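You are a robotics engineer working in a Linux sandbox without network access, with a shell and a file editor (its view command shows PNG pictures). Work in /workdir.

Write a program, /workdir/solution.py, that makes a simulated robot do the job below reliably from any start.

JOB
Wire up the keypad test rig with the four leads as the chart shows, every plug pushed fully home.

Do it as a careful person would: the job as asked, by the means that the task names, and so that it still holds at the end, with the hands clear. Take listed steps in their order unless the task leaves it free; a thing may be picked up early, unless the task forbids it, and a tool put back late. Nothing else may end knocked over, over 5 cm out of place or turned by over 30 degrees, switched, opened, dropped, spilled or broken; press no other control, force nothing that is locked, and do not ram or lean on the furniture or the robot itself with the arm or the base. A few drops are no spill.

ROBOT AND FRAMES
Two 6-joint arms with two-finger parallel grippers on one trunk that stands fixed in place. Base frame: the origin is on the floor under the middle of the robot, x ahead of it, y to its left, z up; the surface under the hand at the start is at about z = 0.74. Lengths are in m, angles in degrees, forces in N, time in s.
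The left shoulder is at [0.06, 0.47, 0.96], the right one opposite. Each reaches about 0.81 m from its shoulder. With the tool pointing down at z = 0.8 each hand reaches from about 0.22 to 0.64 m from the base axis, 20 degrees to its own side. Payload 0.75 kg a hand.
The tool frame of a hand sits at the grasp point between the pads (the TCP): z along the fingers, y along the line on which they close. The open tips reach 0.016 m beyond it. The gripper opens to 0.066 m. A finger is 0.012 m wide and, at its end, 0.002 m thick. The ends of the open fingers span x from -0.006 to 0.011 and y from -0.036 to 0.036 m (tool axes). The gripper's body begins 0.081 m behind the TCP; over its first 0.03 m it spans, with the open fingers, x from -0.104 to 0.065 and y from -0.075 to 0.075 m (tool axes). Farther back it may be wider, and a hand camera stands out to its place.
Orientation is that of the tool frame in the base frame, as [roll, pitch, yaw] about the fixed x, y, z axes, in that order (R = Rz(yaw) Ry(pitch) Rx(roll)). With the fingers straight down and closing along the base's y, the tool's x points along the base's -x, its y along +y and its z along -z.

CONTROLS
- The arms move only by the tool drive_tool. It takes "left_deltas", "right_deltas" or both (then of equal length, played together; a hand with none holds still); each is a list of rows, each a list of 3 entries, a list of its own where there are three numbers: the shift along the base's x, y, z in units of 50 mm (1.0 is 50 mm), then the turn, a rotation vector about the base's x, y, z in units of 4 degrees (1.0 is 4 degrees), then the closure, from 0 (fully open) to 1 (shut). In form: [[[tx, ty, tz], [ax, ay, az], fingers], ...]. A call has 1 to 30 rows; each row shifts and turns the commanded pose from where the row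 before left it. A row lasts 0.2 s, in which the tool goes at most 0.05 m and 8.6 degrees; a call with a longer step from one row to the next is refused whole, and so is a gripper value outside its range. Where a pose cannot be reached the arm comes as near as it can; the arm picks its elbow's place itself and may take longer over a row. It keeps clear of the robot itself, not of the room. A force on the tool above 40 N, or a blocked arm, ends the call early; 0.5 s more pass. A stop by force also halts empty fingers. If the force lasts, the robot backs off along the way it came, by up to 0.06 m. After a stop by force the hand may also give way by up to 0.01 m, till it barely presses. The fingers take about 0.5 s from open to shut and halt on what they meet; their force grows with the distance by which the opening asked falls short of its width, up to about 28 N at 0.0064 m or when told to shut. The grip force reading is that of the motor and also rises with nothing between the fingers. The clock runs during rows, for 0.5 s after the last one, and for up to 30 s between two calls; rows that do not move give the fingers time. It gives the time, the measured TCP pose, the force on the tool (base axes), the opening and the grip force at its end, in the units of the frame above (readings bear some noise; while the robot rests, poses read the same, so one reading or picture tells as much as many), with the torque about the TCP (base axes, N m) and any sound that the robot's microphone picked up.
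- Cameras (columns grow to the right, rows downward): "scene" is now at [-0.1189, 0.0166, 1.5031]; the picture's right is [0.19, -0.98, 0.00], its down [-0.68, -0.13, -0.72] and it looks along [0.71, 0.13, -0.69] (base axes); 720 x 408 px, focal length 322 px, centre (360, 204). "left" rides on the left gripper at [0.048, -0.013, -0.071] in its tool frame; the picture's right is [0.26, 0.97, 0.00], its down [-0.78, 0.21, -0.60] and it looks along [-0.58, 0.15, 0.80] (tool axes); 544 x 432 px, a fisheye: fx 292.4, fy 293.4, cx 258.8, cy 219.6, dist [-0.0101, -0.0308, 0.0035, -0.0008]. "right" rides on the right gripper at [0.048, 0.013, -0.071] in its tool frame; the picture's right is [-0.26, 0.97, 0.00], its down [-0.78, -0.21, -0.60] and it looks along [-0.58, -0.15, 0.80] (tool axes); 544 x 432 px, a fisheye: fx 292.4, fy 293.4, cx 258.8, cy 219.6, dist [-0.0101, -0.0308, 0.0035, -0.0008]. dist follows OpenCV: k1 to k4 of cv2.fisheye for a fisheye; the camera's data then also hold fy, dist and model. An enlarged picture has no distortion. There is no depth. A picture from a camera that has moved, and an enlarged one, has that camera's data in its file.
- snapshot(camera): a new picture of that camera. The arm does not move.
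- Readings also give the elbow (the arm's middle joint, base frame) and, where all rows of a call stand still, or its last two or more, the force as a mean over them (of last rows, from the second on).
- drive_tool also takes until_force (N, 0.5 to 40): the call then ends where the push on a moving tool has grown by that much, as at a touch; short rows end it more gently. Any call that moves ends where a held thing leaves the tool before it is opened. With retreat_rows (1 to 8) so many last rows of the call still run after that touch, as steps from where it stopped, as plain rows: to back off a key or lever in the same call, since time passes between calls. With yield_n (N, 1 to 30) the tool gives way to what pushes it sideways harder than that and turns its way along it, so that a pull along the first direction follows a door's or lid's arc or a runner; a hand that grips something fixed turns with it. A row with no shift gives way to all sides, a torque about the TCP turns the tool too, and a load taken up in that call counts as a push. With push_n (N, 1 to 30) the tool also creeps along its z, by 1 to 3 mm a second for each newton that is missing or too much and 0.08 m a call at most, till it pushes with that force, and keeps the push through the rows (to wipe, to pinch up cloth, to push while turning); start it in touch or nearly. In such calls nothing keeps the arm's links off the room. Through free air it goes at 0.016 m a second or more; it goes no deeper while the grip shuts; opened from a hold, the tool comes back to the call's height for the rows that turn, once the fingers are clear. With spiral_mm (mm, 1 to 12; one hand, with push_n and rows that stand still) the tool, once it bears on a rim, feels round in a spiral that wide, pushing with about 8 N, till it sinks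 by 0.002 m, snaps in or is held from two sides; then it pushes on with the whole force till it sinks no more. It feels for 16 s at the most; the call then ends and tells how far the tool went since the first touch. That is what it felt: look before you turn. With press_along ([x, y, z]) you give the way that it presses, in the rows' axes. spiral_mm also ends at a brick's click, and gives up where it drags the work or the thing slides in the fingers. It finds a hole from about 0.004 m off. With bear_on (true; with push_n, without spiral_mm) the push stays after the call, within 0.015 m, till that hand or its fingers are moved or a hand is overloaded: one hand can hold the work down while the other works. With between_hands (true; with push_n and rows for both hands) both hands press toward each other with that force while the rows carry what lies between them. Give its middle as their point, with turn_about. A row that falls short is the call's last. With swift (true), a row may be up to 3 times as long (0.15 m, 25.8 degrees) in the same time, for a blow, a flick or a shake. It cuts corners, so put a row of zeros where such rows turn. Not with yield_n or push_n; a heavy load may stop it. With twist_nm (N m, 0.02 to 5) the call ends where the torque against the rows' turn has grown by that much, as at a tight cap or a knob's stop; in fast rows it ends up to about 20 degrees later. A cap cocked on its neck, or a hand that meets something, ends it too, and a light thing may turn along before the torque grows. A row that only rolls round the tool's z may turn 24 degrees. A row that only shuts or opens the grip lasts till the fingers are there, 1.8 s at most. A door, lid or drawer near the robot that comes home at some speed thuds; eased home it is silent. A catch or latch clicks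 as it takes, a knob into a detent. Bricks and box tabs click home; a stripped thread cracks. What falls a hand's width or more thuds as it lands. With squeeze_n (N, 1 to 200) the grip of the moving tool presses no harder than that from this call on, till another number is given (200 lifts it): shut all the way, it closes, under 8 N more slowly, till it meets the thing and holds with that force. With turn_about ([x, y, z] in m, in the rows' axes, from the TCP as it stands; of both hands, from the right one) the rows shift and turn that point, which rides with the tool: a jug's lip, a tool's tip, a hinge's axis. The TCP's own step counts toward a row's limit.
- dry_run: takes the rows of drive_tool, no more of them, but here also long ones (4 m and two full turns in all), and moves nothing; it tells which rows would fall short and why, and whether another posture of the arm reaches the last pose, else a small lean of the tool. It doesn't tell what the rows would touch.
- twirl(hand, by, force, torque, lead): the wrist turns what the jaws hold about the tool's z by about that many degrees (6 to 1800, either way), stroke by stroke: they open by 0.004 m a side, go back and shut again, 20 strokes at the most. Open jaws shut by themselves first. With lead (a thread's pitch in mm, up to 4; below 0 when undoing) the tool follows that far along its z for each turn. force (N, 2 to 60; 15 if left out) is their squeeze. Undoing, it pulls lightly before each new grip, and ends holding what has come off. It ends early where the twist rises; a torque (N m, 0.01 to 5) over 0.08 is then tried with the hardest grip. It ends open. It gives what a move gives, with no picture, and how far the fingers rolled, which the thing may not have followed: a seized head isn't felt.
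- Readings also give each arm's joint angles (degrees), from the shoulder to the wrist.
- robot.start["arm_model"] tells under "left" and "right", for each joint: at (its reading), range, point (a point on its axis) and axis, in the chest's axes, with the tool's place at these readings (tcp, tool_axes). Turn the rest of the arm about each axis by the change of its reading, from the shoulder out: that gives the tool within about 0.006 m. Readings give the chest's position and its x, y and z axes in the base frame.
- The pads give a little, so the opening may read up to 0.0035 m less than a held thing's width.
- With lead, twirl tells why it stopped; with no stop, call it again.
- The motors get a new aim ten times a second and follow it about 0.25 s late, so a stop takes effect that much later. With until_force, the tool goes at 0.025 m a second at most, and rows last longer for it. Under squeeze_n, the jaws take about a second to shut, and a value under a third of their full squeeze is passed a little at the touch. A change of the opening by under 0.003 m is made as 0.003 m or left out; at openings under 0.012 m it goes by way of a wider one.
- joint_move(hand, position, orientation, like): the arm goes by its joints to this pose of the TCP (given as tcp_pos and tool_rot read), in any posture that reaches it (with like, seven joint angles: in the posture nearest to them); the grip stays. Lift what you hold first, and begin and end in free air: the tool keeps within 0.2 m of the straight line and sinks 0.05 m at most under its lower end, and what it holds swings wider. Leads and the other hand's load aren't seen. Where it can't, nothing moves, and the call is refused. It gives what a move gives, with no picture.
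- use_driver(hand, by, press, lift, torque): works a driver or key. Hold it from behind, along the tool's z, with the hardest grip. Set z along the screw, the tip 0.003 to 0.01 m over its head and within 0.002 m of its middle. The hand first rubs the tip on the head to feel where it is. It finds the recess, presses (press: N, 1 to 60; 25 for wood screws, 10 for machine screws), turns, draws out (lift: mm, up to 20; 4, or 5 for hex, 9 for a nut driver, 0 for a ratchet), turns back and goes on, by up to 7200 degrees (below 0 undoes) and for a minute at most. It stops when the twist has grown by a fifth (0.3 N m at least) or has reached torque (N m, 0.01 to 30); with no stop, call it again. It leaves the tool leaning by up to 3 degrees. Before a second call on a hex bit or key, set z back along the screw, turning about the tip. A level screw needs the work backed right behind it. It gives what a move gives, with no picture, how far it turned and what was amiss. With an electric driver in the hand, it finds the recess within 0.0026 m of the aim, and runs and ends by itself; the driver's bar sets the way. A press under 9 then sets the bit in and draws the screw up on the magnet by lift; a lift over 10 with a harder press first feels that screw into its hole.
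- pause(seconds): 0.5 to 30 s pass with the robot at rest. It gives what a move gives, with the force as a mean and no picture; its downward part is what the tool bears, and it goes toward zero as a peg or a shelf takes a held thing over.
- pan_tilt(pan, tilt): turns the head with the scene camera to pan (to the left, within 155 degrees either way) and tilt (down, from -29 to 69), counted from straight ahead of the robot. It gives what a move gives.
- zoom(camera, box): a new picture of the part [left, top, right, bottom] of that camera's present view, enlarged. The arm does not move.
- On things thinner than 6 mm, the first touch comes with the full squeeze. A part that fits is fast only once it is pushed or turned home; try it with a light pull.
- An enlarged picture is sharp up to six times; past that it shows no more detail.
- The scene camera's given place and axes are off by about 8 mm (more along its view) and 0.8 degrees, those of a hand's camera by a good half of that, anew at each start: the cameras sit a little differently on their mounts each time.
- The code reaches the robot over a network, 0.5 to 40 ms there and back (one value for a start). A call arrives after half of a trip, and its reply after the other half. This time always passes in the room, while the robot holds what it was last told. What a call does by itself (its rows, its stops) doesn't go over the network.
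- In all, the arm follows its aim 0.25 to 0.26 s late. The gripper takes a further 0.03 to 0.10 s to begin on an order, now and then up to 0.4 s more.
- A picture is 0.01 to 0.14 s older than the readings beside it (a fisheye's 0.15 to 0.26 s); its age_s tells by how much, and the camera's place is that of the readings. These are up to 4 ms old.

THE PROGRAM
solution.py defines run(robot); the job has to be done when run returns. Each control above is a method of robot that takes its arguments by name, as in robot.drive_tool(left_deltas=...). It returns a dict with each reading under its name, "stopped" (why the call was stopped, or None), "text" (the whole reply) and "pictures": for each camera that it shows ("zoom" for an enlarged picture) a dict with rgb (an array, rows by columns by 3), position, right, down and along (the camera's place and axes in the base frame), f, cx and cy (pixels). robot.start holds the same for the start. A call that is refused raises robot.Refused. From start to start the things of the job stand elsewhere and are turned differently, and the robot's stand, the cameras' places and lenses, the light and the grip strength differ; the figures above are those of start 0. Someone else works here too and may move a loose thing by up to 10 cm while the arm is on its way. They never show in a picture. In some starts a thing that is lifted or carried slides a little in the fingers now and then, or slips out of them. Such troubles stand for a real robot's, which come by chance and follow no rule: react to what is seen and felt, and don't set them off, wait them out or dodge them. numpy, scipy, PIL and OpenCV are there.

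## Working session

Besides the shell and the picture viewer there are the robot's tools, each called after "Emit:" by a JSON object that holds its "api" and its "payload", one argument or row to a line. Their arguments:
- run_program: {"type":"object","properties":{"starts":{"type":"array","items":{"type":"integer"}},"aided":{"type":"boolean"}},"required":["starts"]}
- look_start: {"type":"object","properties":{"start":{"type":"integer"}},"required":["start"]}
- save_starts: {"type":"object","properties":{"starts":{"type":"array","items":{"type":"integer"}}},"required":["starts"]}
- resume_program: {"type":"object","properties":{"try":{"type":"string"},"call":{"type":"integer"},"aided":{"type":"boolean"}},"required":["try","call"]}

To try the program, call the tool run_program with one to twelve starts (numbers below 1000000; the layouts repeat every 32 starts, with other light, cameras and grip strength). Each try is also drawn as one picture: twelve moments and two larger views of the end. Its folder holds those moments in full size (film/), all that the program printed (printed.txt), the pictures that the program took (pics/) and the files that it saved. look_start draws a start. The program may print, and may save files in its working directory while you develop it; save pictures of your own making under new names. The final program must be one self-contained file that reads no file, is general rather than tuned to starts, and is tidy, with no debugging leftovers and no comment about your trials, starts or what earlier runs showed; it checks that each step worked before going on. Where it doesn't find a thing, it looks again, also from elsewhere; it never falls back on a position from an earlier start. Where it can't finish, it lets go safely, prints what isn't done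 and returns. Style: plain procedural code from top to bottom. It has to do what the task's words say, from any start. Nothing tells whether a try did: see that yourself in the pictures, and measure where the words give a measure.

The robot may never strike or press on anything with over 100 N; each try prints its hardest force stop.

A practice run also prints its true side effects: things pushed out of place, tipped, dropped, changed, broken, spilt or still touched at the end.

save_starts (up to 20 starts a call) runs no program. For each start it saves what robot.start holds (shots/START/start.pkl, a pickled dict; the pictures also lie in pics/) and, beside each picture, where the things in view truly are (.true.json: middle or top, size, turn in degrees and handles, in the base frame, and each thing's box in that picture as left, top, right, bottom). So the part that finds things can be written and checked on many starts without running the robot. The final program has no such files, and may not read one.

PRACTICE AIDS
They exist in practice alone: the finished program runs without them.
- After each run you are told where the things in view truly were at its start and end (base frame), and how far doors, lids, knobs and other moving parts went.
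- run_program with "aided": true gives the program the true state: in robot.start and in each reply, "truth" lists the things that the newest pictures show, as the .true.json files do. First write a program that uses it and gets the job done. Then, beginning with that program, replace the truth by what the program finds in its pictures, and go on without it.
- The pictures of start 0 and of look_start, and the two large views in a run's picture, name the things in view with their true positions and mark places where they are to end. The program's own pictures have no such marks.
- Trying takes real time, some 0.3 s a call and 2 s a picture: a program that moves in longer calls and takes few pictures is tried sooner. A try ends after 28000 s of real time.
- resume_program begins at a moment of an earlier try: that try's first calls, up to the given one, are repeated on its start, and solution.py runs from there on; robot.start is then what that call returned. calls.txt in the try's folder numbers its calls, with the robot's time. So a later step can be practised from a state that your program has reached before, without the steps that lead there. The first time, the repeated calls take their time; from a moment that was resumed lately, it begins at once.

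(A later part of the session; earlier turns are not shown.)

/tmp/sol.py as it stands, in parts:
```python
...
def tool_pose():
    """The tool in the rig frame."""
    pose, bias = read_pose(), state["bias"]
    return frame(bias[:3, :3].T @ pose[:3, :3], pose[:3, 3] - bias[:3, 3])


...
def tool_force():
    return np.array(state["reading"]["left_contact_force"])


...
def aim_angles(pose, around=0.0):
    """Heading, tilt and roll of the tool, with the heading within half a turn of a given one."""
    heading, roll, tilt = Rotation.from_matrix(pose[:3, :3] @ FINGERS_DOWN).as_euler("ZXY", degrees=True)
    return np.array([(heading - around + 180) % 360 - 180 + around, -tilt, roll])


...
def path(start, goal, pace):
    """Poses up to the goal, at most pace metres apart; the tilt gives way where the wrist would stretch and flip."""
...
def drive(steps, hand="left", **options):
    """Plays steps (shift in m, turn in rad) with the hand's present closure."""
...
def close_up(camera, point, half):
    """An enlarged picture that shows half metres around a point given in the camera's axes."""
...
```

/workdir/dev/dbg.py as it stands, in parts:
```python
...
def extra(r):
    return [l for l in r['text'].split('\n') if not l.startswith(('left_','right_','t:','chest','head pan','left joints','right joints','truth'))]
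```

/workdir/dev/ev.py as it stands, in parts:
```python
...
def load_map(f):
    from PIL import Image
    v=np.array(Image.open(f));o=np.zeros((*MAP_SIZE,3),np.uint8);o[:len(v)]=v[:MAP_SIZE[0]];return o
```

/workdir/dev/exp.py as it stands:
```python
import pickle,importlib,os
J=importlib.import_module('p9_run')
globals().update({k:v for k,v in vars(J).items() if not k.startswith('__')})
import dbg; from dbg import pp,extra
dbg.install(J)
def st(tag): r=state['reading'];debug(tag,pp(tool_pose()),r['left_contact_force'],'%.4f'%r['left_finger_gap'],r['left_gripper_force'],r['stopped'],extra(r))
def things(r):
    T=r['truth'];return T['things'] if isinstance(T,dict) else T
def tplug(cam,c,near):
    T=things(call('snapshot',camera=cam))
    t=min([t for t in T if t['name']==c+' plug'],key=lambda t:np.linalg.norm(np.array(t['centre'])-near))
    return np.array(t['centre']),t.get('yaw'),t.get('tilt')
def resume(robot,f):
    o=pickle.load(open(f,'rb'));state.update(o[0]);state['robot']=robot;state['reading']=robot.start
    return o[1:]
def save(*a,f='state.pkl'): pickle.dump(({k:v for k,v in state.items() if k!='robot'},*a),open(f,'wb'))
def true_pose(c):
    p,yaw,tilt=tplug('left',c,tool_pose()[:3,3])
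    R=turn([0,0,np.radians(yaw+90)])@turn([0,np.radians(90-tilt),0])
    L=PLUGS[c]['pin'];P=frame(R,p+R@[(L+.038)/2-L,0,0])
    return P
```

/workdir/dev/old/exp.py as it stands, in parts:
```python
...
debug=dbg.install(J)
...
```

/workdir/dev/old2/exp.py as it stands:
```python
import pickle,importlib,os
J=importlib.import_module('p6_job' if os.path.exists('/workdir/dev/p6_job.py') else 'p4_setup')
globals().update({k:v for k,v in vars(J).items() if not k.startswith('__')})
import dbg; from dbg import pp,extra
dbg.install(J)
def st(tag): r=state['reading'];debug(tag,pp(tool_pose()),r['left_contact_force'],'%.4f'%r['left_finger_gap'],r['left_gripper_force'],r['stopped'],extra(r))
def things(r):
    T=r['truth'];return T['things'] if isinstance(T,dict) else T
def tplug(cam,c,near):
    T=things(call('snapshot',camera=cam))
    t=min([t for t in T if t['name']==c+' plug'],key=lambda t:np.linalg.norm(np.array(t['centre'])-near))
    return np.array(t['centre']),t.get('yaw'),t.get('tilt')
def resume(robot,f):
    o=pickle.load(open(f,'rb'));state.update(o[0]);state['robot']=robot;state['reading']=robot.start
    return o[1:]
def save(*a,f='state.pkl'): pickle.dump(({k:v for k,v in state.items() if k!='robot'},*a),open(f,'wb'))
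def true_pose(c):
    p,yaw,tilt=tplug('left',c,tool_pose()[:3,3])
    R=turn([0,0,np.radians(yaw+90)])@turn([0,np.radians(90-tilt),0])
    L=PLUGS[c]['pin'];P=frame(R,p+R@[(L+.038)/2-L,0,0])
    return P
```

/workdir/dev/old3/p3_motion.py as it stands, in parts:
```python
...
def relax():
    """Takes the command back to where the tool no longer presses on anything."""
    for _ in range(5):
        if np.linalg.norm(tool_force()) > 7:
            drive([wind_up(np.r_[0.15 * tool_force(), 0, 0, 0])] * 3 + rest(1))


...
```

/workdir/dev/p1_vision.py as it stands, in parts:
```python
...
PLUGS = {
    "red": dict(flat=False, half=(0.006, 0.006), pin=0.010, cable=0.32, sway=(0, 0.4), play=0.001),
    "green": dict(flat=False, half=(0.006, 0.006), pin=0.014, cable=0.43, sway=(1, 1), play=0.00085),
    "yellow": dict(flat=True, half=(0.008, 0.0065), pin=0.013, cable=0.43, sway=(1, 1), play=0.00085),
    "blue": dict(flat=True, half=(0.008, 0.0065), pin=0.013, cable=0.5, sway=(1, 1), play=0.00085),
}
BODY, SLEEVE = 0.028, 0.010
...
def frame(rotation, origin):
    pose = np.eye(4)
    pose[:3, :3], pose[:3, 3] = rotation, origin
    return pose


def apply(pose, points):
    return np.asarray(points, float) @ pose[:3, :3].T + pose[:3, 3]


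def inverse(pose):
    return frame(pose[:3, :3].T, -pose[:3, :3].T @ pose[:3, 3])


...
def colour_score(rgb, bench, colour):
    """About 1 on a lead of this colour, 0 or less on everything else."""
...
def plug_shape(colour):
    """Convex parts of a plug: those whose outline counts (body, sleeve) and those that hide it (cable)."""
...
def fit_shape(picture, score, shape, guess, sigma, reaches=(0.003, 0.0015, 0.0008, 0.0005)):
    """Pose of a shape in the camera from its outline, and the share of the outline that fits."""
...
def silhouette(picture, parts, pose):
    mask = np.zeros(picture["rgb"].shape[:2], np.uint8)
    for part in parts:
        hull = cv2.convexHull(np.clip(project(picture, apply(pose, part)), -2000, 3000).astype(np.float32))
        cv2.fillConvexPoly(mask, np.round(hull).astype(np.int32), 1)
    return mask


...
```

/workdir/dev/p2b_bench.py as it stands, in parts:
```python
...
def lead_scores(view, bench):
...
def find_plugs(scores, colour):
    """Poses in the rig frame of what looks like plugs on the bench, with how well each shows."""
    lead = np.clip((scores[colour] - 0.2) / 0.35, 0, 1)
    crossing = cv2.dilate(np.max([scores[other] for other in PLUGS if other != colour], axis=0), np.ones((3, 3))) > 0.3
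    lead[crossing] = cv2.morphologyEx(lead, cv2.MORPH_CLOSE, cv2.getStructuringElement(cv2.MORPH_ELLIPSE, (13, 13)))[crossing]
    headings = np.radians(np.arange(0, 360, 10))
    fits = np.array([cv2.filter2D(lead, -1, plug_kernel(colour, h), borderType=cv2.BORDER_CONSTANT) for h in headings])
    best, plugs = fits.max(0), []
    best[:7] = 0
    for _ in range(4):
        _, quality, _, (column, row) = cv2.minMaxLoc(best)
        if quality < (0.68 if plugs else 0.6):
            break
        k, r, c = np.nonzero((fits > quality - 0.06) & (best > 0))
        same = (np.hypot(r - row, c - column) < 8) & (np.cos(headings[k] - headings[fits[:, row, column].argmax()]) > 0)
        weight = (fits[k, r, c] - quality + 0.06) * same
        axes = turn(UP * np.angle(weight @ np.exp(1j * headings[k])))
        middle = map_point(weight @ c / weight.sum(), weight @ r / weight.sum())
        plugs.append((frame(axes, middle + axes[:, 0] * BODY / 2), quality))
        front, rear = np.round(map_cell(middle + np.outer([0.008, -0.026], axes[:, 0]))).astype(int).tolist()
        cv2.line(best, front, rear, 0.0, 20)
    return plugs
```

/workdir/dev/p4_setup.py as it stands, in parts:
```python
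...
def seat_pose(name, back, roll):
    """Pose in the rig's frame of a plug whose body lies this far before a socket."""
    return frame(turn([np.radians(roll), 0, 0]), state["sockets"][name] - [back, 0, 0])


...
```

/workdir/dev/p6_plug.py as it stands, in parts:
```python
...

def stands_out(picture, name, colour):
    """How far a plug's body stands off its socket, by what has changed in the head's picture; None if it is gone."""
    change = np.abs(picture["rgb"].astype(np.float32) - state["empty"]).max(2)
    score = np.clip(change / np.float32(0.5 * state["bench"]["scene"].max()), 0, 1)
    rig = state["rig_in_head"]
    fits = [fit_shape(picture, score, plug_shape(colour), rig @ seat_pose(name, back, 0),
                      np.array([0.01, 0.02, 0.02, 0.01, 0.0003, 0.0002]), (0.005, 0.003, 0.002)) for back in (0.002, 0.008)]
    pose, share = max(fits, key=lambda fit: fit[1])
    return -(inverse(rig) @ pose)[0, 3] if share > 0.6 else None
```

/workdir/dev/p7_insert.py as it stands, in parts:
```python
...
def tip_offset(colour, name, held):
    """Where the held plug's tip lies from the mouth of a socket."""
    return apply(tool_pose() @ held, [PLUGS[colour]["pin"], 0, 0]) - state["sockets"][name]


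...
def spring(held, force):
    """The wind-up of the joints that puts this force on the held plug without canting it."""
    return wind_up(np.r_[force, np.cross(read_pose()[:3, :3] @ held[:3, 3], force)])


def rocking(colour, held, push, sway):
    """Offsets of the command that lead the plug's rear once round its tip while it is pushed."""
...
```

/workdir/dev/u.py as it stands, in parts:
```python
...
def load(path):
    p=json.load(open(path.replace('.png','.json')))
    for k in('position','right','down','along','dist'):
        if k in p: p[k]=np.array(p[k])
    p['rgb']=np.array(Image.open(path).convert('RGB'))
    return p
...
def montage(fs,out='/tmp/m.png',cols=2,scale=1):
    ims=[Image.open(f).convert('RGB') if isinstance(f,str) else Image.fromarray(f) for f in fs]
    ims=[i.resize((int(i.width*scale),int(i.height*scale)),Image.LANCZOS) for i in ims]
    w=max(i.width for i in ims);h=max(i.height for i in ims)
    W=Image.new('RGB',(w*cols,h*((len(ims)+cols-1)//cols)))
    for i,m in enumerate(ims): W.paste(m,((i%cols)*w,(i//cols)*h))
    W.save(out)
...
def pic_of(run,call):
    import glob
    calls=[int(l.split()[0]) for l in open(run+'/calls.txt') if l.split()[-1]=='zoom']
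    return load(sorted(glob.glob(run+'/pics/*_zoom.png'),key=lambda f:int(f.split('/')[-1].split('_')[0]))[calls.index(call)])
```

```bash
cd /workdir/dev; cat devsol.py; cat /workdir/solution.py; ls /workdir/runs/050_start44 | head -30; ls /workdir/runs/050_start44/c*.pkl; cat u.py; cat t3.py | head -40
```

```text
import sys; sys.path.insert(0,'/workdir/dev')
from exp import *
import sys; sys.path.insert(0,'/workdir/dev')
from exp import *
c078.pkl
c146.pkl
c193.pkl
c238.pkl
c287.pkl
c330.pkl
c378.pkl
c434.pkl
c489.pkl
c561.pkl
calls.txt
d001.jpg
d001.pkl
d002.jpg
d002.pkl
d003.jpg
d003.pkl
d004.jpg
d004.pkl
d005.jpg
d005.pkl
d006.jpg
d006.pkl
d007.jpg
d007.pkl
d008.jpg
d008.pkl
d009.jpg
d009.pkl
d010.jpg
/workdir/runs/050_start44/c078.pkl
/workdir/runs/050_start44/c146.pkl
/workdir/runs/050_start44/c193.pkl
/workdir/runs/050_start44/c238.pkl
/workdir/runs/050_start44/c287.pkl
/workdir/runs/050_start44/c330.pkl
/workdir/runs/050_start44/c378.pkl
/workdir/runs/050_start44/c434.pkl
/workdir/runs/050_start44/c489.pkl
/workdir/runs/050_start44/c561.pkl
import json,numpy as np,cv2
from PIL import Image
def load(path):
    p=json.load(open(path.replace('.png','.json')))
    for k in('position','right','down','along','dist'):
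        if k in p: p[k]=np.array(p[k])
    p['rgb']=np.array(Image.open(path).convert('RGB'))
    return p
def ray(p,u,v):
    d=p['right']*(u-p['cx'])/p['f']+p['down']*(v-p['cy'])/p['f']+p['along']
    return d/np.linalg.norm(d)
def onz(p,u,v,z=0.74):
    d=ray(p,u,v); return p['position']+d*(z-p['position'][2])/d[2]
def montage(fs,out='/tmp/m.png',cols=2,scale=1):
    ims=[Image.open(f).convert('RGB') if isinstance(f,str) else Image.fromarray(f) for f in fs]
    ims=[i.resize((int(i.width*scale),int(i.height*scale)),Image.LANCZOS) for i in ims]
    w=max(i.width for i in ims);h=max(i.height for i in ims)
    W=Image.new('RGB',(w*cols,h*((len(ims)+cols-1)//cols)))
    for i,m in enumerate(ims): W.paste(m,((i%cols)*w,(i//cols)*h))
    W.save(out)
def plot(series,size=(320,200),line=True,title=''):
    im=np.full((size[1],size[0],3),255,np.uint8)
    X=np.concatenate([s[0] for s in series]);Y=np.concatenate([s[1] for s in series])
    f=lambda x,y:(int(30+(x-X.min())/(np.ptp(X)+1e-9)*(size[0]-40)),int(size[1]-20-(y-Y.min())/(np.ptp(Y)+1e-9)*(size[1]-40)))
    for (x,y),c in zip(series,[(0,0,200),(200,0,0),(0,150,0),(150,0,150)]*3):
        P=[f(a,b) for a,b in zip(x,y)]
        for p in P: cv2.circle(im,p,2,c,-1)
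        if line: cv2.polylines(im,[np.array(P)],False,c,1)
    cv2.putText(im,'%s y %.2f..%.2f'%(title,Y.min(),Y.max()),(2,12),0,.42,(0,0,0),1);cv2.putText(im,'x %.2f..%.2f'%(X.min(),X.max()),(60,size[1]-4),0,.42,(0,0,0),1)
    return im
def pic_of(run,call):
    import glob
    calls=[int(l.split()[0]) for l in open(run+'/calls.txt') if l.split()[-1]=='zoom']
    return load(sorted(glob.glob(run+'/pics/*_zoom.png'),key=lambda f:int(f.split('/')[-1].split('_')[0]))[calls.index(call)])
from ev import *
from u import montage
ims=[]
for f in sys.argv[1:]:
    r,n,c=f.split('/');r='../runs/'+r.replace('_','_start')
    state.update(pickle.load(open(r+'/s%s.pkl'%n,'rb'))[0]);v=load_map(r+'/m%s.png'%n)
    sc=lead_scores(v,state['bench']['scene']);P=find_plugs(sc,c)
    im=cv2.resize(v,None,fx=2.5,fy=2.5,interpolation=cv2.INTER_CUBIC)
    for p,q in P:
        a,b=(map_cell(apply(p,[[-.028,0,0],[0.01,0,0]]))*2.5+.75).astype(int).tolist()
        cv2.arrowedLine(im,a,b,(255,255,255),1,tipLength=.15);cv2.putText(im,'%.2f'%q,b,0,.5,(0,0,0),1)
    u,w=map_cell(P[0][0][:3,3])*2.5
    ims.append(cv2.getRectSubPix(im,(480,480),(float(u),float(w)+60)))
montage(ims,cols=2)
```

```bash
cd /workdir/runs/050_start47; tail -25 log.txt | cut -c1-220; ls pics | tail -20; tail -30 calls.txt | cut -c1-200
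```

```text
 607.4    push [ 2.65 -0.61 -0.53] 1.73 [-9.5  8.2  3.4] [-1.39 26.21 -1.04] ['stops so far: 1']
 608.1    push [ 3.43 -0.81 -0.68] 2.73 [-14.9  12.    3.6] [-1.25 26.11 -0.95] ['stops so far: 1']
 608.9    push [ 3.81 -0.87 -0.73] 3.65 [-11.3   6.9   3. ] [-1.35 26.01 -0.95] ['stops so far: 1']
 611.2    push [ 8.43 -0.86 -0.89] 6.15 [-2.  -5.8  4.8] [-0.8  26.09 -0.88] ['stops so far: 1']
 613.6    push [10.31 -1.2  -1.64] 8.65 [-4.8 -4.5  5.3] [-0.85 26.   -0.97] ['stops so far: 1']
 615.9    push [13.35 -1.26 -1.83] 11.15 [-4.1 -6.   3.3] [-0.8  26.19 -0.88] ['heard: snap']
 615.9  * pushed COLS True [13.35 -1.26 -1.83] 11.15 1
 626.4  outs {'5 V': np.float64(0.4), 'LAMP': np.float64(0.6), 'TRIG': np.float64(-0.6), 'START': None, 'C': np.float64(0.4), 'ROWS': np.float64(0.4), 'A': np.float64(0.2), 'COLS': np.float64(0.5)}
 626.4 #089 survey call 479
 626.4    options green [(array([ -4.61, -22.03]), -2)] 0 [(4.8, 'tug')]
 631.9 #090 hand survey call 481
 631.9    options green [(array([ -1.58, 165.61]), 0)] 0 [(4.8, 'tug')]
 631.9  * step green tug 4.82 [-79.41 169.13] [ 0. 22.  0.] 0.02 [-181.35  159.9 ]
 639.2 #091   cable 25
 640.5 #092   cable 25
 645.1    touch 12.20 [-76.76 183.3  -26.68] [-7.4  3.1 18.2]
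 647.1    touch 0.00 [-76.66 183.4  -26.68] [-8.1  3.7 18.5]
 647.1 #093   cable 25
 647.1    aside -1.86 [-3.38 22.78 -0.15] [-76.66 183.4  -26.68] [-8.1  3.7 18.5]
 650.1    touch 0.00 [-76.16 185.6  -26.58] [-8.2  4.4 18.6]
 650.9    preload [-75.96 185.8  -26.48] [-9.2  5.4 20.6]
 651.6  STOP stopped in row 1 (left hand): the force on the tool passed its limit at 40 N (the readings
 651.6    cable gap 0.0000 [-75.26 187.4  -26.58] [ 2.2 -1.8  0.3]
 651.6  * FAILED
 657.6  outs {'5 V': np.float64(0.3), 'LAMP': np.float64(0.6), 'TRIG': np.float64(-0.5), 'START': np.float64(-0.1), 'C': np.float64(0.4), 'ROWS': np.float64(0.4), 'A': np.float64(0.2), 'COLS': np.float64(0.5)}
501_zoom.json
501_zoom.png
506_zoom.json
506_zoom.png
523_zoom.json
523_zoom.png
524_zoom.json
524_zoom.png
525_zoom.json
525_zoom.png
528_left.json
528_left.png
531_zoom.json
531_zoom.png
533_zoom.json
533_zoom.png
538_zoom.json
538_zoom.png
546_zoom.json
546_zoom.png
470 611.2 s drive_tool
471 613.6 s drive_tool
472 615.9 s drive_tool
473 618.4 s drive_tool
474 620.2 s drive_tool
475 622.7 s drive_tool
476 626.4 s drive_tool
477 626.4 s zoom
478 626.8 s zoom
479 626.9 s zoom
480 631.9 s drive_tool
481 631.9 s snapshot
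482 637.5 s drive_tool
483 639.2 s drive_tool
484 639.2 s zoom
485 640.5 s drive_tool
486 640.6 s zoom
487 642.0 s drive_tool
488 643.2 s drive_tool
489 645.1 s drive_tool
490 647.1 s drive_tool
491 647.1 s zoom
492 648.2 s drive_tool
493 650.1 s drive_tool
494 650.9 s drive_tool
495 651.6 s drive_tool
496 652.9 s drive_tool
497 654.6 s drive_tool
498 657.6 s drive_tool
499 657.6 s zoom
```

```bash
cd /workdir/dev; cat > /tmp/a.py <<'E'
import sys; sys.path.insert(0,'/workdir/dev')
from u import *
r='/workdir/runs/050_start47'
a=pic_of(r,477);b=pic_of(r,499)
print(a['rgb'].shape)
montage([a['rgb'],b['rgb']],cols=1,scale=1.5)
E
python /tmp/a.py
```

```text
(408, 720, 3)
```

View /tmp/m.png

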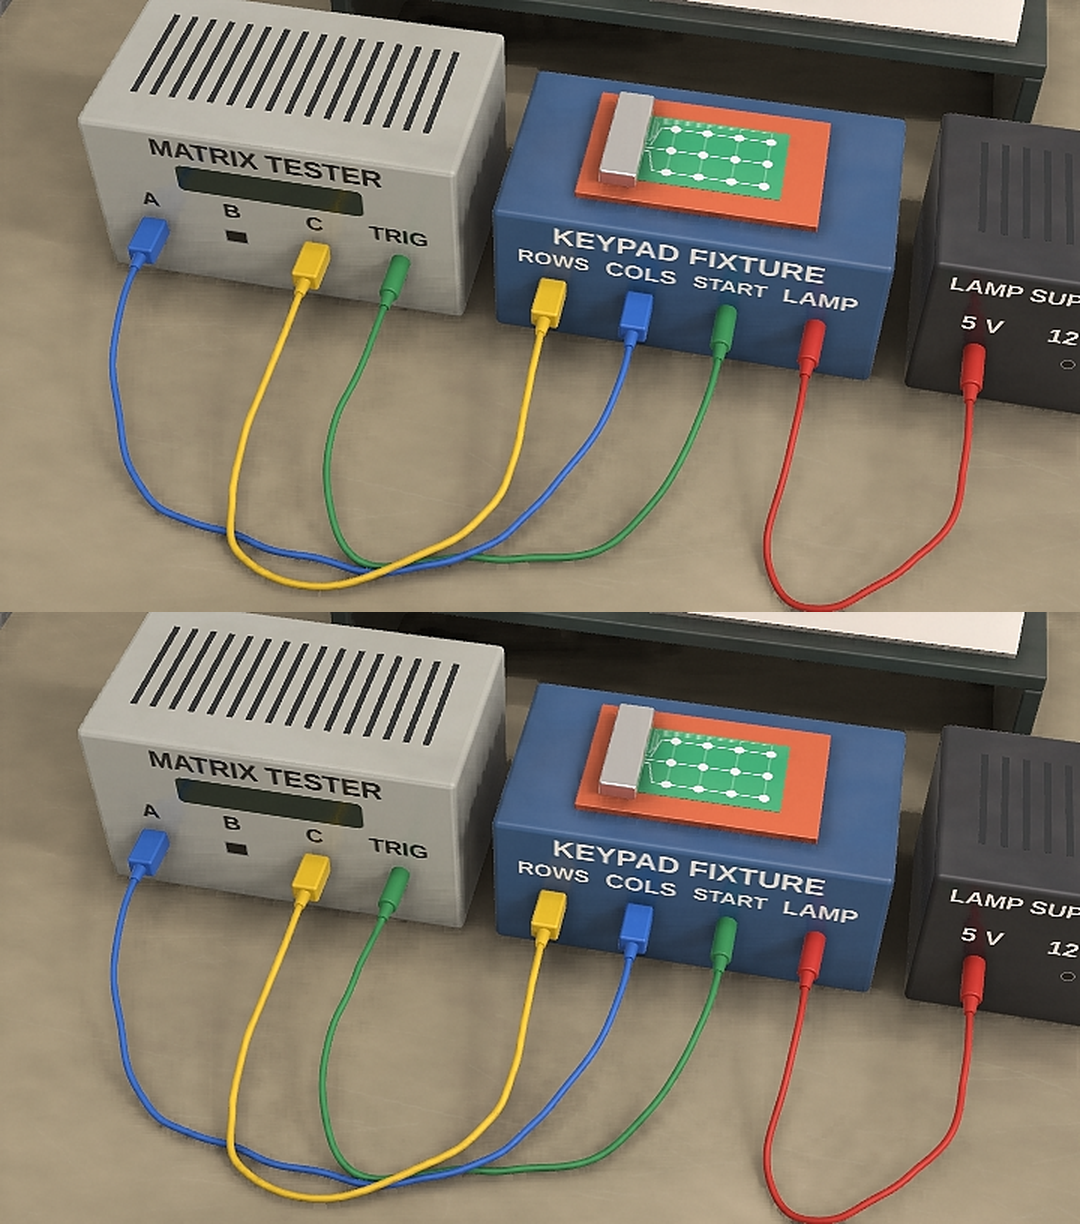

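```bash
cd /workdir/dev; cat ev.py | head -30; cat > /tmp/g.py <<'E'
import sys; sys.path.insert(0,'/workdir/dev')
from ev import *
from u import *
import glob,re
from multiprocessing import Pool
def one(r):
    S=sorted(glob.glob(r+'/s*.pkl'))
    if not S: return []
    st=pickle.load(open(S[-1],'rb'))[0]
    calls=[(int(l.split()[0]),float(l.split()[1])) for l in open(r+'/calls.txt') if l.split()[-1]=='zoom']
    pics=sorted(glob.glob(r+'/pics/*_zoom.png'),key=lambda f:int(f.split('/')[-1].split('_')[0]))
    out=[]
    for l in open(r+'/log.txt',errors='ignore'):
        if ' outs ' in l:
            t=float(l.split()[0]);o=eval(l.split('outs')[1])
            i=[k for k,(c,tt) in enumerate(calls) if abs(tt-t)<0.11]
            if not i or i[0]>=len(pics): continue
            out.append((r,t,pics[i[0]],o))
    keep={k:st[k] for k in('empty','bench','rig_in_head','sockets','wiring')}
    return [(keep,out)]
R=sorted(glob.glob('/workdir/runs/04[3-7]_start*')+glob.glob('/workdir/runs/050_start*'))
R=[r for r in R if glob.glob(r+'/log.txt')]
D=[x for r in R for x in one(r)]
pickle.dump(D,open('/tmp/outs.pkl','wb'))
print(len(D),sum(len(o) for _,o in D))
for k,o in D:
    for r,t,p,oo in o:
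        if None in oo.values(): print(r,t,p,[n for n in oo if oo[n] is None])
E
python /tmp/g.py; nproc
```

```text
import glob,pickle,re,sys
from p8_job import *
import p8_job as J
np.set_printoptions(precision=1,suppress=True,linewidth=200,formatter={'float':lambda x:'%5.1f'%x})
def setup(run):
    state.update(pickle.load(open(sorted(glob.glob(run+'/s*.pkl'))[0],'rb'))[0])
def set_tool(T,gap):
    state['reading']=dict(state['reading'],left_tcp_pos=T[:3,3],left_tool_rot=Rotation.from_matrix(T[:3,:3]).as_euler('xyz',degrees=True),left_finger_gap=gap)
def looks(run):
    setup(run)
    for f in sorted(glob.glob(run+'/k*.pkl')):
        (picture,rig,name,colour,held,camera,gap),true=pickle.load(open(f,'rb'))
        set_tool(camera@state['mount'],gap)
        yield int(f[-7:-4]),picture,rig,name,colour,held,true
def eul(T): return np.r_[T[:3,3]*1000,Rotation.from_matrix(T[:3,:3]).as_euler('xyz',degrees=True)]
def run_of(s): return sorted(glob.glob('../runs/03[67]_start%d'%s))[-1]
def load_map(f):
    from PIL import Image
    v=np.array(Image.open(f));o=np.zeros((*MAP_SIZE,3),np.uint8);o[:len(v)]=v[:MAP_SIZE[0]];return o
37 392
/workdir/runs/046_start10 281.4 /workdir/runs/046_start10/pics/237_zoom.png ['C']
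/workdir/runs/046_start10 598.7 /workdir/runs/046_start10/pics/502_zoom.png ['ROWS', 'C']
/workdir/runs/050_start47 626.4 /workdir/runs/050_start47/pics/523_zoom.png ['START']
2
```

```bash
cd /workdir/dev; cat > /tmp/g2.py <<'E'
import sys; sys.path.insert(0,'/workdir/dev')
from ev import *
from u import *
D=pickle.load(open('/tmp/outs.pkl','rb'))
def cover(picture,name,colour):
    rig=state['rig_in_head']
    change=np.abs(picture["rgb"].astype(np.float32)-state["empty"]).max(2)
    score=np.clip(change/np.float32(0.5*state["bench"]["scene"].max()),0,1)
    body=silhouette(picture,plug_shape(colour)[0][:1],rig@seat_pose(name,0.002,0))>0
    cs=colour_score(picture['rgb'],state['bench']['scene'],colour)
    return np.median(score[body]),(cs[body]>0.4).mean(),(change[body]>0.15*state['bench']['scene'].max()).mean()
rows=[]
for k,o in D:
    state.update(k)
    for r,t,p,oo in o:
        pic=load(p)
        if pic['rgb'].shape!=state['empty'].shape: continue
        for colour,ends in state['wiring'].items():
            for n in ends:
                rows.append((r,t,n,n in oo and oo[n] is not None,*cover(pic,n,colour)))
pickle.dump(rows,open('/tmp/rows.pkl','wb'))
np.set_printoptions(formatter={'float':lambda x:'%5.2f'%x})
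for n in SOCKETS:
    for s in (True,False):
        A=np.array([x[4:] for x in rows if x[2]==n and x[3]==s])
        if len(A): print(n,s,len(A),*[np.percentile(A[:,j],[0,1,50,99,100]) for j in range(3)])
E
python /tmp/g2.py
```

```text
A True 116 [ 1.00  1.00  1.00  1.00  1.00] [ 0.92  0.92  0.94  0.95  0.96] [ 0.94  0.95  0.97  0.98  0.98]
A False 276 [ 0.01  0.01  0.03  0.06  0.06] [ 0.00  0.00  0.00  0.00  0.00] [ 0.00  0.00  0.00  0.00  0.00]
C True 231 [ 0.91  0.91  1.00  1.00  1.00] [ 0.89  0.90  0.93  0.96  0.96] [ 0.96  0.96  0.98  1.00  1.00]
C False 161 [ 0.01  0.01  0.03  0.08  0.08] [ 0.00  0.00  0.00  0.01  0.01] [ 0.00  0.00  0.00  0.04  0.05]
TRIG True 254 [ 0.81  0.82  0.95  1.00  1.00] [ 0.91  0.92  0.94  0.97  0.98] [ 0.94  0.95  0.97  0.99  1.00]
TRIG False 138 [ 0.03  0.03  0.04  0.10  0.10] [ 0.00  0.00  0.00  0.00  0.00] [ 0.00  0.00  0.00  0.00  0.00]
ROWS True 193 [ 1.00  1.00  1.00  1.00  1.00] [ 0.87  0.88  0.91  0.93  0.93] [ 0.97  0.97  0.99  1.00  1.00]
ROWS False 199 [ 0.01  0.01  0.04  0.05  0.06] [ 0.00  0.00  0.00  0.00  0.00] [ 0.00  0.00  0.00  0.00  0.00]
COLS True 88 [ 1.00  1.00  1.00  1.00  1.00] [ 0.97  0.97  1.00  1.00  1.00] [ 0.89  0.89  0.93  0.96  0.96]
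COLS False 304 [ 0.01  0.01  0.03  0.06  0.07] [ 0.75  0.76  0.81  0.82  0.83] [ 0.00  0.00  0.00  0.01  0.01]
START True 212 [ 0.71  0.71  0.81  0.89  0.90] [ 0.91  0.91  0.95  0.98  0.99] [ 0.93  0.94  0.97  0.99  1.00]
START False 180 [ 0.01  0.01  0.04  0.17  0.78] [ 0.00  0.00  0.00  0.00  0.95] [ 0.00  0.00  0.00  0.09  0.96]
LAMP True 216 [ 1.00  1.00  1.00  1.00  1.00] [ 0.69  0.73  0.89  0.94  0.94] [ 0.80  0.83  0.98  1.00  1.00]
LAMP False 176 [ 0.02  0.02  0.04  0.06  0.06] [ 0.00  0.00  0.00  0.02  0.03] [ 0.00  0.00  0.00  0.01  0.01]
5 V True 247 [ 1.00  1.00  1.00  1.00  1.00] [ 0.79  0.82  0.96  1.00  1.00] [ 0.77  0.81  0.93  0.99  0.99]
5 V False 145 [ 0.01  0.01  0.04  0.06  0.07] [ 0.00  0.00  0.00  0.03  0.04] [ 0.00  0.00  0.00  0.02  0.02]
```

```bash
cd /workdir/dev; cat > /tmp/g3.py <<'E'
import sys; sys.path.insert(0,'/workdir/dev')
from ev import *
from u import *
D=pickle.load(open('/tmp/outs.pkl','rb'))
def fits(picture,name,colour,backs=(0.002,0.008)):
    change = np.abs(picture["rgb"].astype(np.float32) - state["empty"]).max(2)
    score = np.clip(change / np.float32(0.5 * state["bench"]["scene"].max()), 0, 1)
    rig = state["rig_in_head"]
    F = [fit_shape(picture, score, plug_shape(colour), rig @ seat_pose(name, back, 0),
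                      np.array([0.01, 0.02, 0.02, 0.01, 0.0003, 0.0002]), (0.005, 0.003, 0.002)) for back in backs]
    return [(-(inverse(rig) @ pose)[0, 3]*1000,share) for pose,share in F]
np.set_printoptions(formatter={'float':lambda x:'%5.2f'%x})
rows=[]
for k,o in D:
    state.update(k)
    r=o[-1][0]
    for r,t,p,oo in (o if r.endswith('050_start47') else o[-1:]):
        pic=load(p)
        for colour,ends in state['wiring'].items():
            for n in ends:
                if n in oo:
                    f=fits(pic,n,colour)
                    rows.append((r,t,n,f))
                    if r.endswith('050_start47') and n=='START': print(t,np.array(f).ravel())
for n in SOCKETS:
    A=np.array([max(x[3],key=lambda f:f[1]) for x in rows if x[2]==n])
    if len(A): print(n,len(A),'out',np.percentile(A[:,0],[0,10,50,90,100]),'share',np.percentile(A[:,1],[0,10,50,90,100]))
E
python /tmp/g3.py
```

```text
379.7 [-0.21  0.78 -0.24  0.78]
442.4 [-0.23  0.80 -0.21  0.80]
503.7 [-0.17  0.70 -0.20  0.75]
563.8 [-0.18  0.72 -0.20  0.75]
626.4 [-0.19  0.60 -0.16  0.60]
657.6 [-0.18  0.62 -0.13  0.64]
A 29 out [-0.00  0.12  0.25  0.64  0.68] share [ 1.00  1.00  1.00  1.00  1.00]
C 32 out [ 0.14  0.18  0.33  0.53  0.82] share [ 0.98  0.98  0.98  1.00  1.00]
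TRIG 35 out [-0.67 -0.62 -0.45 -0.15  0.34] share [ 0.95  0.98  1.00  1.00  1.00]
ROWS 31 out [-0.22 -0.11  0.10  0.45  0.48] share [ 0.98  1.00  1.00  1.00  1.00]
COLS 28 out [ 0.08  0.16  0.33  0.54  0.72] share [ 0.91  0.93  0.98  1.00  1.00]
START 33 out [-0.24 -0.22 -0.12  0.11  0.55] share [ 0.60  0.67  0.74  0.83  0.88]
LAMP 41 out [-0.50 -0.40  0.08  0.66  1.22] share [ 1.00  1.00  1.00  1.00  1.00]
5 V 43 out [-0.43 -0.21  0.33  0.55  0.93] share [ 0.95  1.00  1.00  1.00  1.00]
```

```bash
cd /workdir/dev; mkdir -p old6; cp p*.py old6/; python - <<'E'
import re
s=open('p6_plug.py').read()
a=s.index('def stands_out')
s=s[:a]+'''def stands_out(picture, name, colour):
    """How far a plug's body stands off its socket, by what has changed in the head's picture; None if it is gone."""
    change = np.abs(picture["rgb"].astype(np.float32) - state["empty"]).max(2)
    score = np.clip(change / np.float32(0.5 * state["bench"]["scene"].max()), 0, 1)
    rig, shape = state["rig_in_head"], plug_shape(colour)
    fits = [fit_shape(picture, score, shape, rig @ seat_pose(name, back, 0),
                      np.array([0.01, 0.02, 0.02, 0.01, 0.0003, 0.0002]), (0.005, 0.003, 0.002)) for back in (0.002, 0.008)]
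    pose = max(fits, key=lambda fit: fit[1])[0]
    filled = score[silhouette(picture, shape[0][:1], pose) > 0] > 0.3
    return -(inverse(rig) @ pose)[0, 3] if filled.sum() > 0.6 * filled.size else None
'''
open('p6_plug.py','w').write(s)
s=open('p2b_bench.py').read()
s=s.replace('''        plugs.append((frame(axes, middle + axes[:, 0] * BODY / 2), quality))
''','''        tip = middle + axes[:, 0] * (BODY / 2 + PLUGS[colour]["pin"])
        if tip[0] < 0.004 or tip[1] > 0.39:  # otherwise it sits in a socket
            plugs.append((frame(axes, middle + axes[:, 0] * BODY / 2), quality))
''')
s=s.replace("for _ in range(4):\n        _, quality","for _ in range(5):\n        _, quality")
open('p2b_bench.py','w').write(s)
s=open('p1_vision.py').read()
s=s.replace('sway=(0, 0.4), play=0.001)','sway=(0, 0.4), play=0.0007)').replace('pin=0.014, cable=0.43, sway=(1, 1), play=0.00085)','pin=0.014, cable=0.43, sway=(1, 1), play=0.0004)')
open('p1_vision.py','w').write(s)
E
cat > /tmp/g4.py <<'E'
import sys; sys.path.insert(0,'/workdir/dev')
from ev import *
from u import *
D=pickle.load(open('/tmp/outs.pkl','rb'))
bad=n0=0
for k,o in D:
    state.update(k)
    for r,t,p,oo in o:
        if not (None in oo.values() or np.random.rand()<0.12): continue
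        pic=load(p)
        for colour,ends in state['wiring'].items():
            for n in ends:
                v=stands_out(pic,n,colour);n0+=1
                if (v is None)!=(oo.get(n) is None): print(r,t,n,v,oo.get(n,'never'))
print(n0)
state.update(pickle.load(open('../runs/050_start47/s090.pkl','rb'))[0]);v=load_map('../runs/050_start47/m090.png')
sc=lead_scores(v,state['bench']['left'])
for c in PLUGS: print(c,[(p[:2,3]*1000,q) for p,q in find_plugs(sc,c)])
state.update(pickle.load(open('../runs/050_start47/s089.pkl','rb'))[0]);v=load_map('../runs/050_start47/m089.png')
sc=lead_scores(v,state['bench']['scene'])
for c in PLUGS: print(c,[(p[:2,3]*1000,q) for p,q in find_plugs(sc,c)])
E
python /tmp/g4.py
```

```text
/workdir/runs/050_start47 626.4 START -0.00018566443139989008 None
432
red []
green []
yellow []
blue []
red []
green []
yellow []
blue []
```

```bash
cd /workdir/dev; cat > x1.py <<'E'
from exp import *
def push_x(colour, name, held, target, least_depth, most, sway, gain=0.6, stop_at=99, truth=False, step=None):
    tip, progress, push, snapped = tip_offset(colour, name, held), STRIDE, 0.0, False
    total=np.zeros(6)
    for _ in range(40):
        before = spring(held, push * AHEAD) - np.r_[progress * AHEAD, 0, 0, 0]
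        error = target - tip[1:]
        centring = np.r_[0, gain * (error - np.clip(error, -0.0008, 0.0008) * (push > 1 or tip[0] > 0.002)), 0, 0, 0]
        if push>stop_at: centring*=0
        total+=centring
        if push < 3:
            push += (STRIDE - progress) / spring(held, AHEAD)[0]
        else:
            push += step or (2.5 if sway else 1.2)
        offsets = rocking(colour, held, push, sway) if sway and push > 5 else [spring(held, push * AHEAD)]
        reply = drive(np.diff([before, *(offsets + centring[None])], axis=0))
        progress, tip = (tip_offset(colour, name, held) - tip)[0], tip_offset(colour, name, held)
        snapped = "heard: snap" in reply["text"]
        debug("  push", tip * 1000, push, tool_force(), np.array(state['reading']['left_moment'])*10, aim_angles(tool_pose()), total[1:3]*1000, extra(reply)[:1], **(dict(tip=colour,socket=name) if truth else {}))
        if reply["stopped"]:
            return snapped
        astray = np.linalg.norm(tip[1:]) > 0.006 or tip[0] > PLUGS[colour]["pin"] + 0.007
        if snapped or astray or push > (most if tip[0] > least_depth else 13):
            break
    debug("* pushed", name, snapped, tip * 1000, push, sway)
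    pushes = np.r_[push, [push + 3 * snapped] * 3, np.linspace(push, 0, 6), 0]
    return "heard: snap" in drive(np.diff([spring(held, newtons * AHEAD) for newtons in pushes], axis=0))["text"] or snapped
E
cat > /workdir/solution.py <<'E'
import sys; sys.path.insert(0,'/workdir/dev')
from x1 import *
def run(robot):
    colour,name,held=resume(robot,'/workdir/runs/050_start44/c378.pkl')
    debug('start',tip_offset(colour,name,held)*1000,tip=colour,socket=name)
    push_x(colour,name,held,np.array([0,.0003]),0.003,25,0,stop_at=3,truth=True)
    debug('end',tip_offset(colour,name,held)*1000,tip=colour,socket=name)
    print(open('log.txt').read())
E
```

```text
(no output)
```

Emit:
{"api": "resume_program", "payload": {
  "try": "050_start44",
  "call": 378,
  "aided": true
}}

```text
start 44: the program ran to its end; ended at 536 s after 18 calls; force stops 1, the hardest at 40 N; side effects: tr red lead a is still touched; picture: runs/051_start44/film.png
truly, at the start (base frame, m): red lead middle [0.415, -0.013, 0.743]; red plug middle [0.392, 0.167, 0.746], turned 13.0 degrees; red plug middle [0.415, -0.194, 0.746], turned 178.0 degrees; yellow lead middle [0.37, 0.017, 0.743]; yellow plug middle [0.389, 0.255, 0.746], turned -6.0 degrees; yellow plug middle [0.35, -0.221, 0.746], turned 175.0 degrees; green lead middle [0.443, 0.025, 0.743]; green plug middle [0.423, 0.263, 0.746], turned 6.0 degrees; green plug middle [0.463, -0.213, 0.746], turned -175.0 degrees; blue lead middle [0.332, 0.172, 0.742]; blue plug middle [0.376, 0.442, 0.746], turned -9.0 degrees; blue plug middle [0.287, -0.098, 0.746], turned 171.0 degrees; top frame middle [0.46, -0.442, 0.761], turned -90.0 degrees
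truly, at the end (base frame, m): red lead middle [0.431, -0.015, 0.765]; red plug middle [0.506, -0.106, 0.784], turned -89.0 degrees; red plug middle [0.404, -0.072, 0.746], turned -12.0 degrees; yellow lead middle [0.419, 0.164, 0.766]; yellow plug middle [0.512, 0.289, 0.785], turned -90.0 degrees; yellow plug middle [0.512, 0.143, 0.785], turned -90.0 degrees; green lead middle [0.397, 0.141, 0.759]; green plug middle [0.513, 0.237, 0.785], turned -90.0 degrees; green plug middle [0.513, 0.039, 0.785], turned -90.0 degrees; blue lead middle [0.411, 0.204, 0.762]; blue plug middle [0.512, 0.393, 0.785], turned -90.0 degrees; blue plug middle [0.512, 0.091, 0.785], turned -90.0 degrees; top frame middle [0.46, -0.442, 0.761], turned -90.0 degrees; green membrane middle [0.46, -0.53, 0.757], turned -90.0 degrees; parts rest middle [0.46, -0.53, 0.748], turned -90.0 degrees; wiring chart middle [0.809, 0.1, 0.99], turned -90.0 degrees
 522.7  start [-9.48 -0.51 -0.39] TRUE None
 523.4    push [-6.58 -0.01 -0.19] 0.00 [-12.1  12.3   5. ] [-1.7 -0.3  0.8] [ -0.49  24.94 -45.09] [0.3  0.41] [] TRUE None
 524.1    push [-4.77 -0.48  0.94] -0.12 [-12.5  13.3   4.8] [-1.3 -0.9  0.8] [ -0.45  24.98 -45.18] [0.31 0.71] [] TRUE None
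 524.8    push [-2.38  0.16  0.64] 0.09 [-12.1  11.8   4.6] [-0.8 -0.8  0.5] [ -0.55  24.98 -45.18] [0.59 0.32] [] TRUE None
 525.5    push [-1.18 -0.61  0.11] 0.12 [-15.1  15.    6.3] [-1.2 -1.3  1.8] [ -0.49  24.94 -45.09] [0.5  0.12] [] TRUE None
 526.2    push [-1.16 -0.89  0.02] 0.51 [-18.3  17.5   7.1] [-1.3 -1.9  2.3] [ -0.44  24.55 -44.85] [0.86 0.23] [] TRUE None
 527.0    push [-1.08 -0.8  -0.03] 1.25 [-9.9 10.2  5.5] [ 1.2  0.6 -0.6] [ -0.35  24.42 -44.88] [1.39 0.4 ] [] TRUE None
 527.7    push [-0.11 -0.45  0.45] 1.97 [-4.2  3.   2.5] [ 1.9  2.4 -0.7] [ -0.58  24.86 -44.89] [1.39 0.4 ] [] TRUE None
 528.4    push [ 0.37 -0.66  0.3 ] 2.43 [-15.1  14.8   6.3] [-1.4 -1.4  1.2] [ -0.49  24.73 -44.92] [1.39 0.4 ] [] TRUE None
 529.1    push [ 1.07 -0.89  0.03] 3.03 [-7.6  6.5  3. ] [ 1.8  2.5 -0.4] [ -0.55  24.77 -45.01] [1.39 0.4 ] [] TRUE None
 529.8    push [ 1.66 -1.13  0.01] 4.23 [-22.2  18.3   6.9] [-1.6 -1.9  2.4] [ -0.51  24.68 -45.13] [1.39 0.4 ] [] TRUE None
 530.5    push [ 1.75 -1.1  -0.02] 5.43 [-17.9  16.3   5.2] [ 1.5  1.3 -1. ] [ -0.84  24.91 -44.97] [1.39 0.4 ] [] TRUE None
 531.2    push [ 3.13 -1.13 -0.2 ] 6.63 [-20.4  17.4   5.8] [-0.6 -0.7  0. ] [ -0.85  25.27 -44.8 ] [1.39 0.4 ] [] TRUE None
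 531.9    push [ 3.3  -1.43 -0.22] 7.83 [-20.   13.9   6.9] [2.1 1.9 0.7] [ -0.92  25.18 -44.91] [1.39 0.4 ] [] TRUE None
 532.6    push [ 3.59 -1.75 -0.36] 9.03 [-26.2  19.4   7.2] [-1.4 -1.9  2.1] [ -0.76  24.99 -45.16] [1.39 0.4 ] [] TRUE None
 533.4    push [ 3.72 -1.7  -0.19] 10.23 [-22.3  17.    6. ] [ 1.   0.9 -0.5] [ -0.88  25.22 -45.01] [1.39 0.4 ] [] TRUE None
 534.1    push [ 4.03 -1.88 -0.26] 11.43 [-19.2  10.8   6.3] [ 3.3  2.5 -1. ] [ -0.84  25.26 -45.11] [1.39 0.4 ] [] TRUE None
 534.8    push [ 4.3  -2.34 -0.61] 12.63 [-30.4  21.7   6.9] [-2.2 -2.5  1.5] [ -0.85  25.12 -45.13] [1.39 0.4 ] [] TRUE None
 535.9  STOP stopped in row 1 (left hand): the force on the tool passed its limit at 40 N (the readings
 535.9    push [ 4.43 -1.78 -0.86] 13.83 [-6.9  6.5  2.9] [-1.7 -1.9  2. ] [ -0.84  25.26 -45.11] [1.39 0.4 ] ['stops so far: 1, the hardest at 40 N'] TRUE None
 535.9  end [ 4.43 -1.78 -0.86] TRUE None
```

```bash
cd /workdir/dev; cat > /workdir/solution.py <<'E'
import sys; sys.path.insert(0,'/workdir/dev')
from x1 import *
def run(robot):
    colour,name,held=resume(robot,'/workdir/runs/050_start44/c378.pkl')
    close_up('left',apply(state['mount'],[0,0,0.008]),0.045)
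    debug('start',tip_offset(colour,name,held)*1000,tip=colour,socket=name)
    push_x(colour,name,held,np.array([0,.0003]),0.003,25,0,truth=True)
    debug('end',tip_offset(colour,name,held)*1000,tip=colour,socket=name)
    print(open('log.txt').read())
E
```

```text
(no output)
```

Emit:
{"api": "resume_program", "payload": {
  "try": "050_start44",
  "call": 378,
  "aided": true
}}

```text
start 44: the program ran to its end; ended at 542 s after 55 calls; force stops 0; side effects: tr red lead a is still touched; picture: runs/052_start44/film.png
truly, at the start (base frame, m): red lead middle [0.415, -0.013, 0.743]; red plug middle [0.392, 0.167, 0.746], turned 13.0 degrees; red plug middle [0.415, -0.194, 0.746], turned 178.0 degrees; yellow lead middle [0.37, 0.017, 0.743]; yellow plug middle [0.389, 0.255, 0.746], turned -6.0 degrees; yellow plug middle [0.35, -0.221, 0.746], turned 175.0 degrees; green lead middle [0.443, 0.025, 0.743]; green plug middle [0.423, 0.263, 0.746], turned 6.0 degrees; green plug middle [0.463, -0.213, 0.746], turned -175.0 degrees; blue lead middle [0.332, 0.172, 0.742]; blue plug middle [0.376, 0.442, 0.746], turned -9.0 degrees; blue plug middle [0.287, -0.098, 0.746], turned 171.0 degrees; top frame middle [0.46, -0.442, 0.761], turned -90.0 degrees
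truly, at the end (base frame, m): red lead middle [0.431, -0.014, 0.764]; red plug middle [0.507, -0.104, 0.783], turned -92.0 degrees; red plug middle [0.404, -0.072, 0.746], turned -11.0 degrees; yellow lead middle [0.419, 0.164, 0.766]; yellow plug middle [0.512, 0.289, 0.785], turned -90.0 degrees; yellow plug middle [0.512, 0.143, 0.785], turned -90.0 degrees; green lead middle [0.397, 0.141, 0.759]; green plug middle [0.513, 0.237, 0.785], turned -90.0 degrees; blue lead middle [0.411, 0.205, 0.762]; blue plug middle [0.512, 0.091, 0.785], turned -90.0 degrees; top frame middle [0.46, -0.442, 0.761], turned -90.0 degrees; green membrane middle [0.46, -0.53, 0.757], turned -90.0 degrees; parts rest middle [0.46, -0.53, 0.748], turned -90.0 degrees; wiring chart middle [0.809, 0.1, 0.99], turned -90.0 degrees; blue dome sheet middle [0.46, -0.618, 0.759], turned -90.0 degrees
 -0.58 -0.16  1.   92.  ]
 531.4    push [ 1.86 -1.45 -0.36] 5.97 [-21.4  18.    6.7] [ 0.5 -0.3  0.8] [ -0.86  24.92 -44.66] [1.42 0.06] [] TRUE [ 2.49 -1.   -0.16  0.   92.  ]
 532.1    push [ 2.99 -1.56 -0.44] 7.17 [-19.1  14.    6. ] [1.5 1.2 0.7] [ -0.89  25.08 -45.04] [1.82 0.06] [] TRUE [ 3.49 -1.   -0.16  0.   92.  ]
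 532.9    push [ 3.19 -1.65 -0.46] 8.37 [-9.8  4.1  4.2] [ 3.2  2.3 -0.7] [ -0.76  24.99 -45.16] [2.27 0.06] [] TRUE [ 3.48 -0.58 -0.16  1.   92.  ]
 533.6    push [ 3.27 -1.85 -0.51] 9.57 [-13.1   5.    3.7] [ 2.9  3.2 -0.4] [ -1.05  25.13 -45.12] [2.78 0.06] [] TRUE [ 4.49 -1.   -0.16  0.   92.  ]
 534.3    push [ 3.32 -1.68 -0.51] 10.77 [-8.2  0.7  2.2] [ 2.8  3.6 -1.8] [ -1.13  25.4  -45.06] [3.41 0.07] [] TRUE [ 4.49 -1.   -0.16  0.   92.  ]
 535.0    push [ 3.52 -1.88 -0.61] 11.97 [-22.7  13.9   4. ] [-2.  -1.5  1.1] [ -1.13  25.4  -45.06] [3.94 0.07] [] TRUE [ 4.49 -1.   -0.16  0.   92.  ]
 535.8    push [ 3.48 -2.21 -0.6 ] 13.17 [-20.2  10.6   4.1] [ 2.6  2.6 -1.6] [ -1.27  25.35 -45.27] [4.59 0.14] [] TRUE [ 4.49 -1.   -0.16  0.   92.  ]
 536.5    push [ 4.27 -2.01 -0.66] 14.37 [-5.2 -7.6  0.5] [ 2.3  2.1 -1. ] [ -1.42  25.88 -45.47] [5.43 0.19] [] TRUE [ 4.47 -1.    0.26  0.   93.  ]
 537.2    push [ 4.17 -2.52 -0.74] 15.57 [ -4.  -10.4  -1.2] [ 3.   2.  -0.7] [ -2.13  26.38 -45.53] [6.16 0.29] [] TRUE [ 4.47 -1.    0.26  0.   93.  ]
 537.9    push [ 4.44 -2.48 -1.1 ] 16.77 [ -0.4 -14.1  -4.5] [ 2.2  1.9 -2.9] [ -2.4   26.92 -45.72] [7.19 0.44] [] TRUE [ 5.44 -1.42  0.67 -1.   94.  ]
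 538.6    push [ 4.32 -2.74 -1.1 ] 17.97 [-10.2  -6.4  -3.5] [-1.6 -2.5 -0.3] [ -2.5   26.92 -45.71] [8.2 0.8] [] TRUE [ 5.44 -1.42  0.67 -1.   94.  ]
 539.4    push [ 4.21 -2.79 -1.  ] 19.17 [ -4.  -13.2  -3.4] [ 2.5  3.  -2.9] [ -2.6   26.93 -45.7 ] [9.36 1.16] [] TRUE [ 5.44 -1.42 -0.33 -1.   94.  ]
 540.1    push [ 4.2  -2.76 -1.13] 20.37 [ -4.3 -11.2  -6.1] [ 0.8  1.1 -3.2] [ -2.92  27.15 -45.53] [10.56  1.46] [] TRUE [ 5.44 -1.42 -0.33 -1.   94.  ]
 540.8    push [ 4.14 -2.9  -1.13] 21.57 [  2.7 -23.5  -9.2] [ 2.4  2.1 -3.6] [ -3.14  27.52 -45.96] [11.73  1.84] [] TRUE [ 5.43 -1.84 -0.33 -2.   94.  ]
 541.9  STOP stopped in row 1 (left hand): the arm was blocked; the commanded pose is now the measured 
 541.9    push [ 3.95 -1.11  0.04] 22.77 [-10.   11.8   2.2] [-1.2 -0.8 -0.2] [ -3.36  27.74 -45.79] [12.99  2.22] ['stops so far: 1'] TRUE [ 5.43 -0.84 -0.33 -2.   94.  ]
 541.9  end [ 3.95 -1.11  0.04] TRUE [ 5.43 -0.84 -0.33 -2.   94.  ]
```

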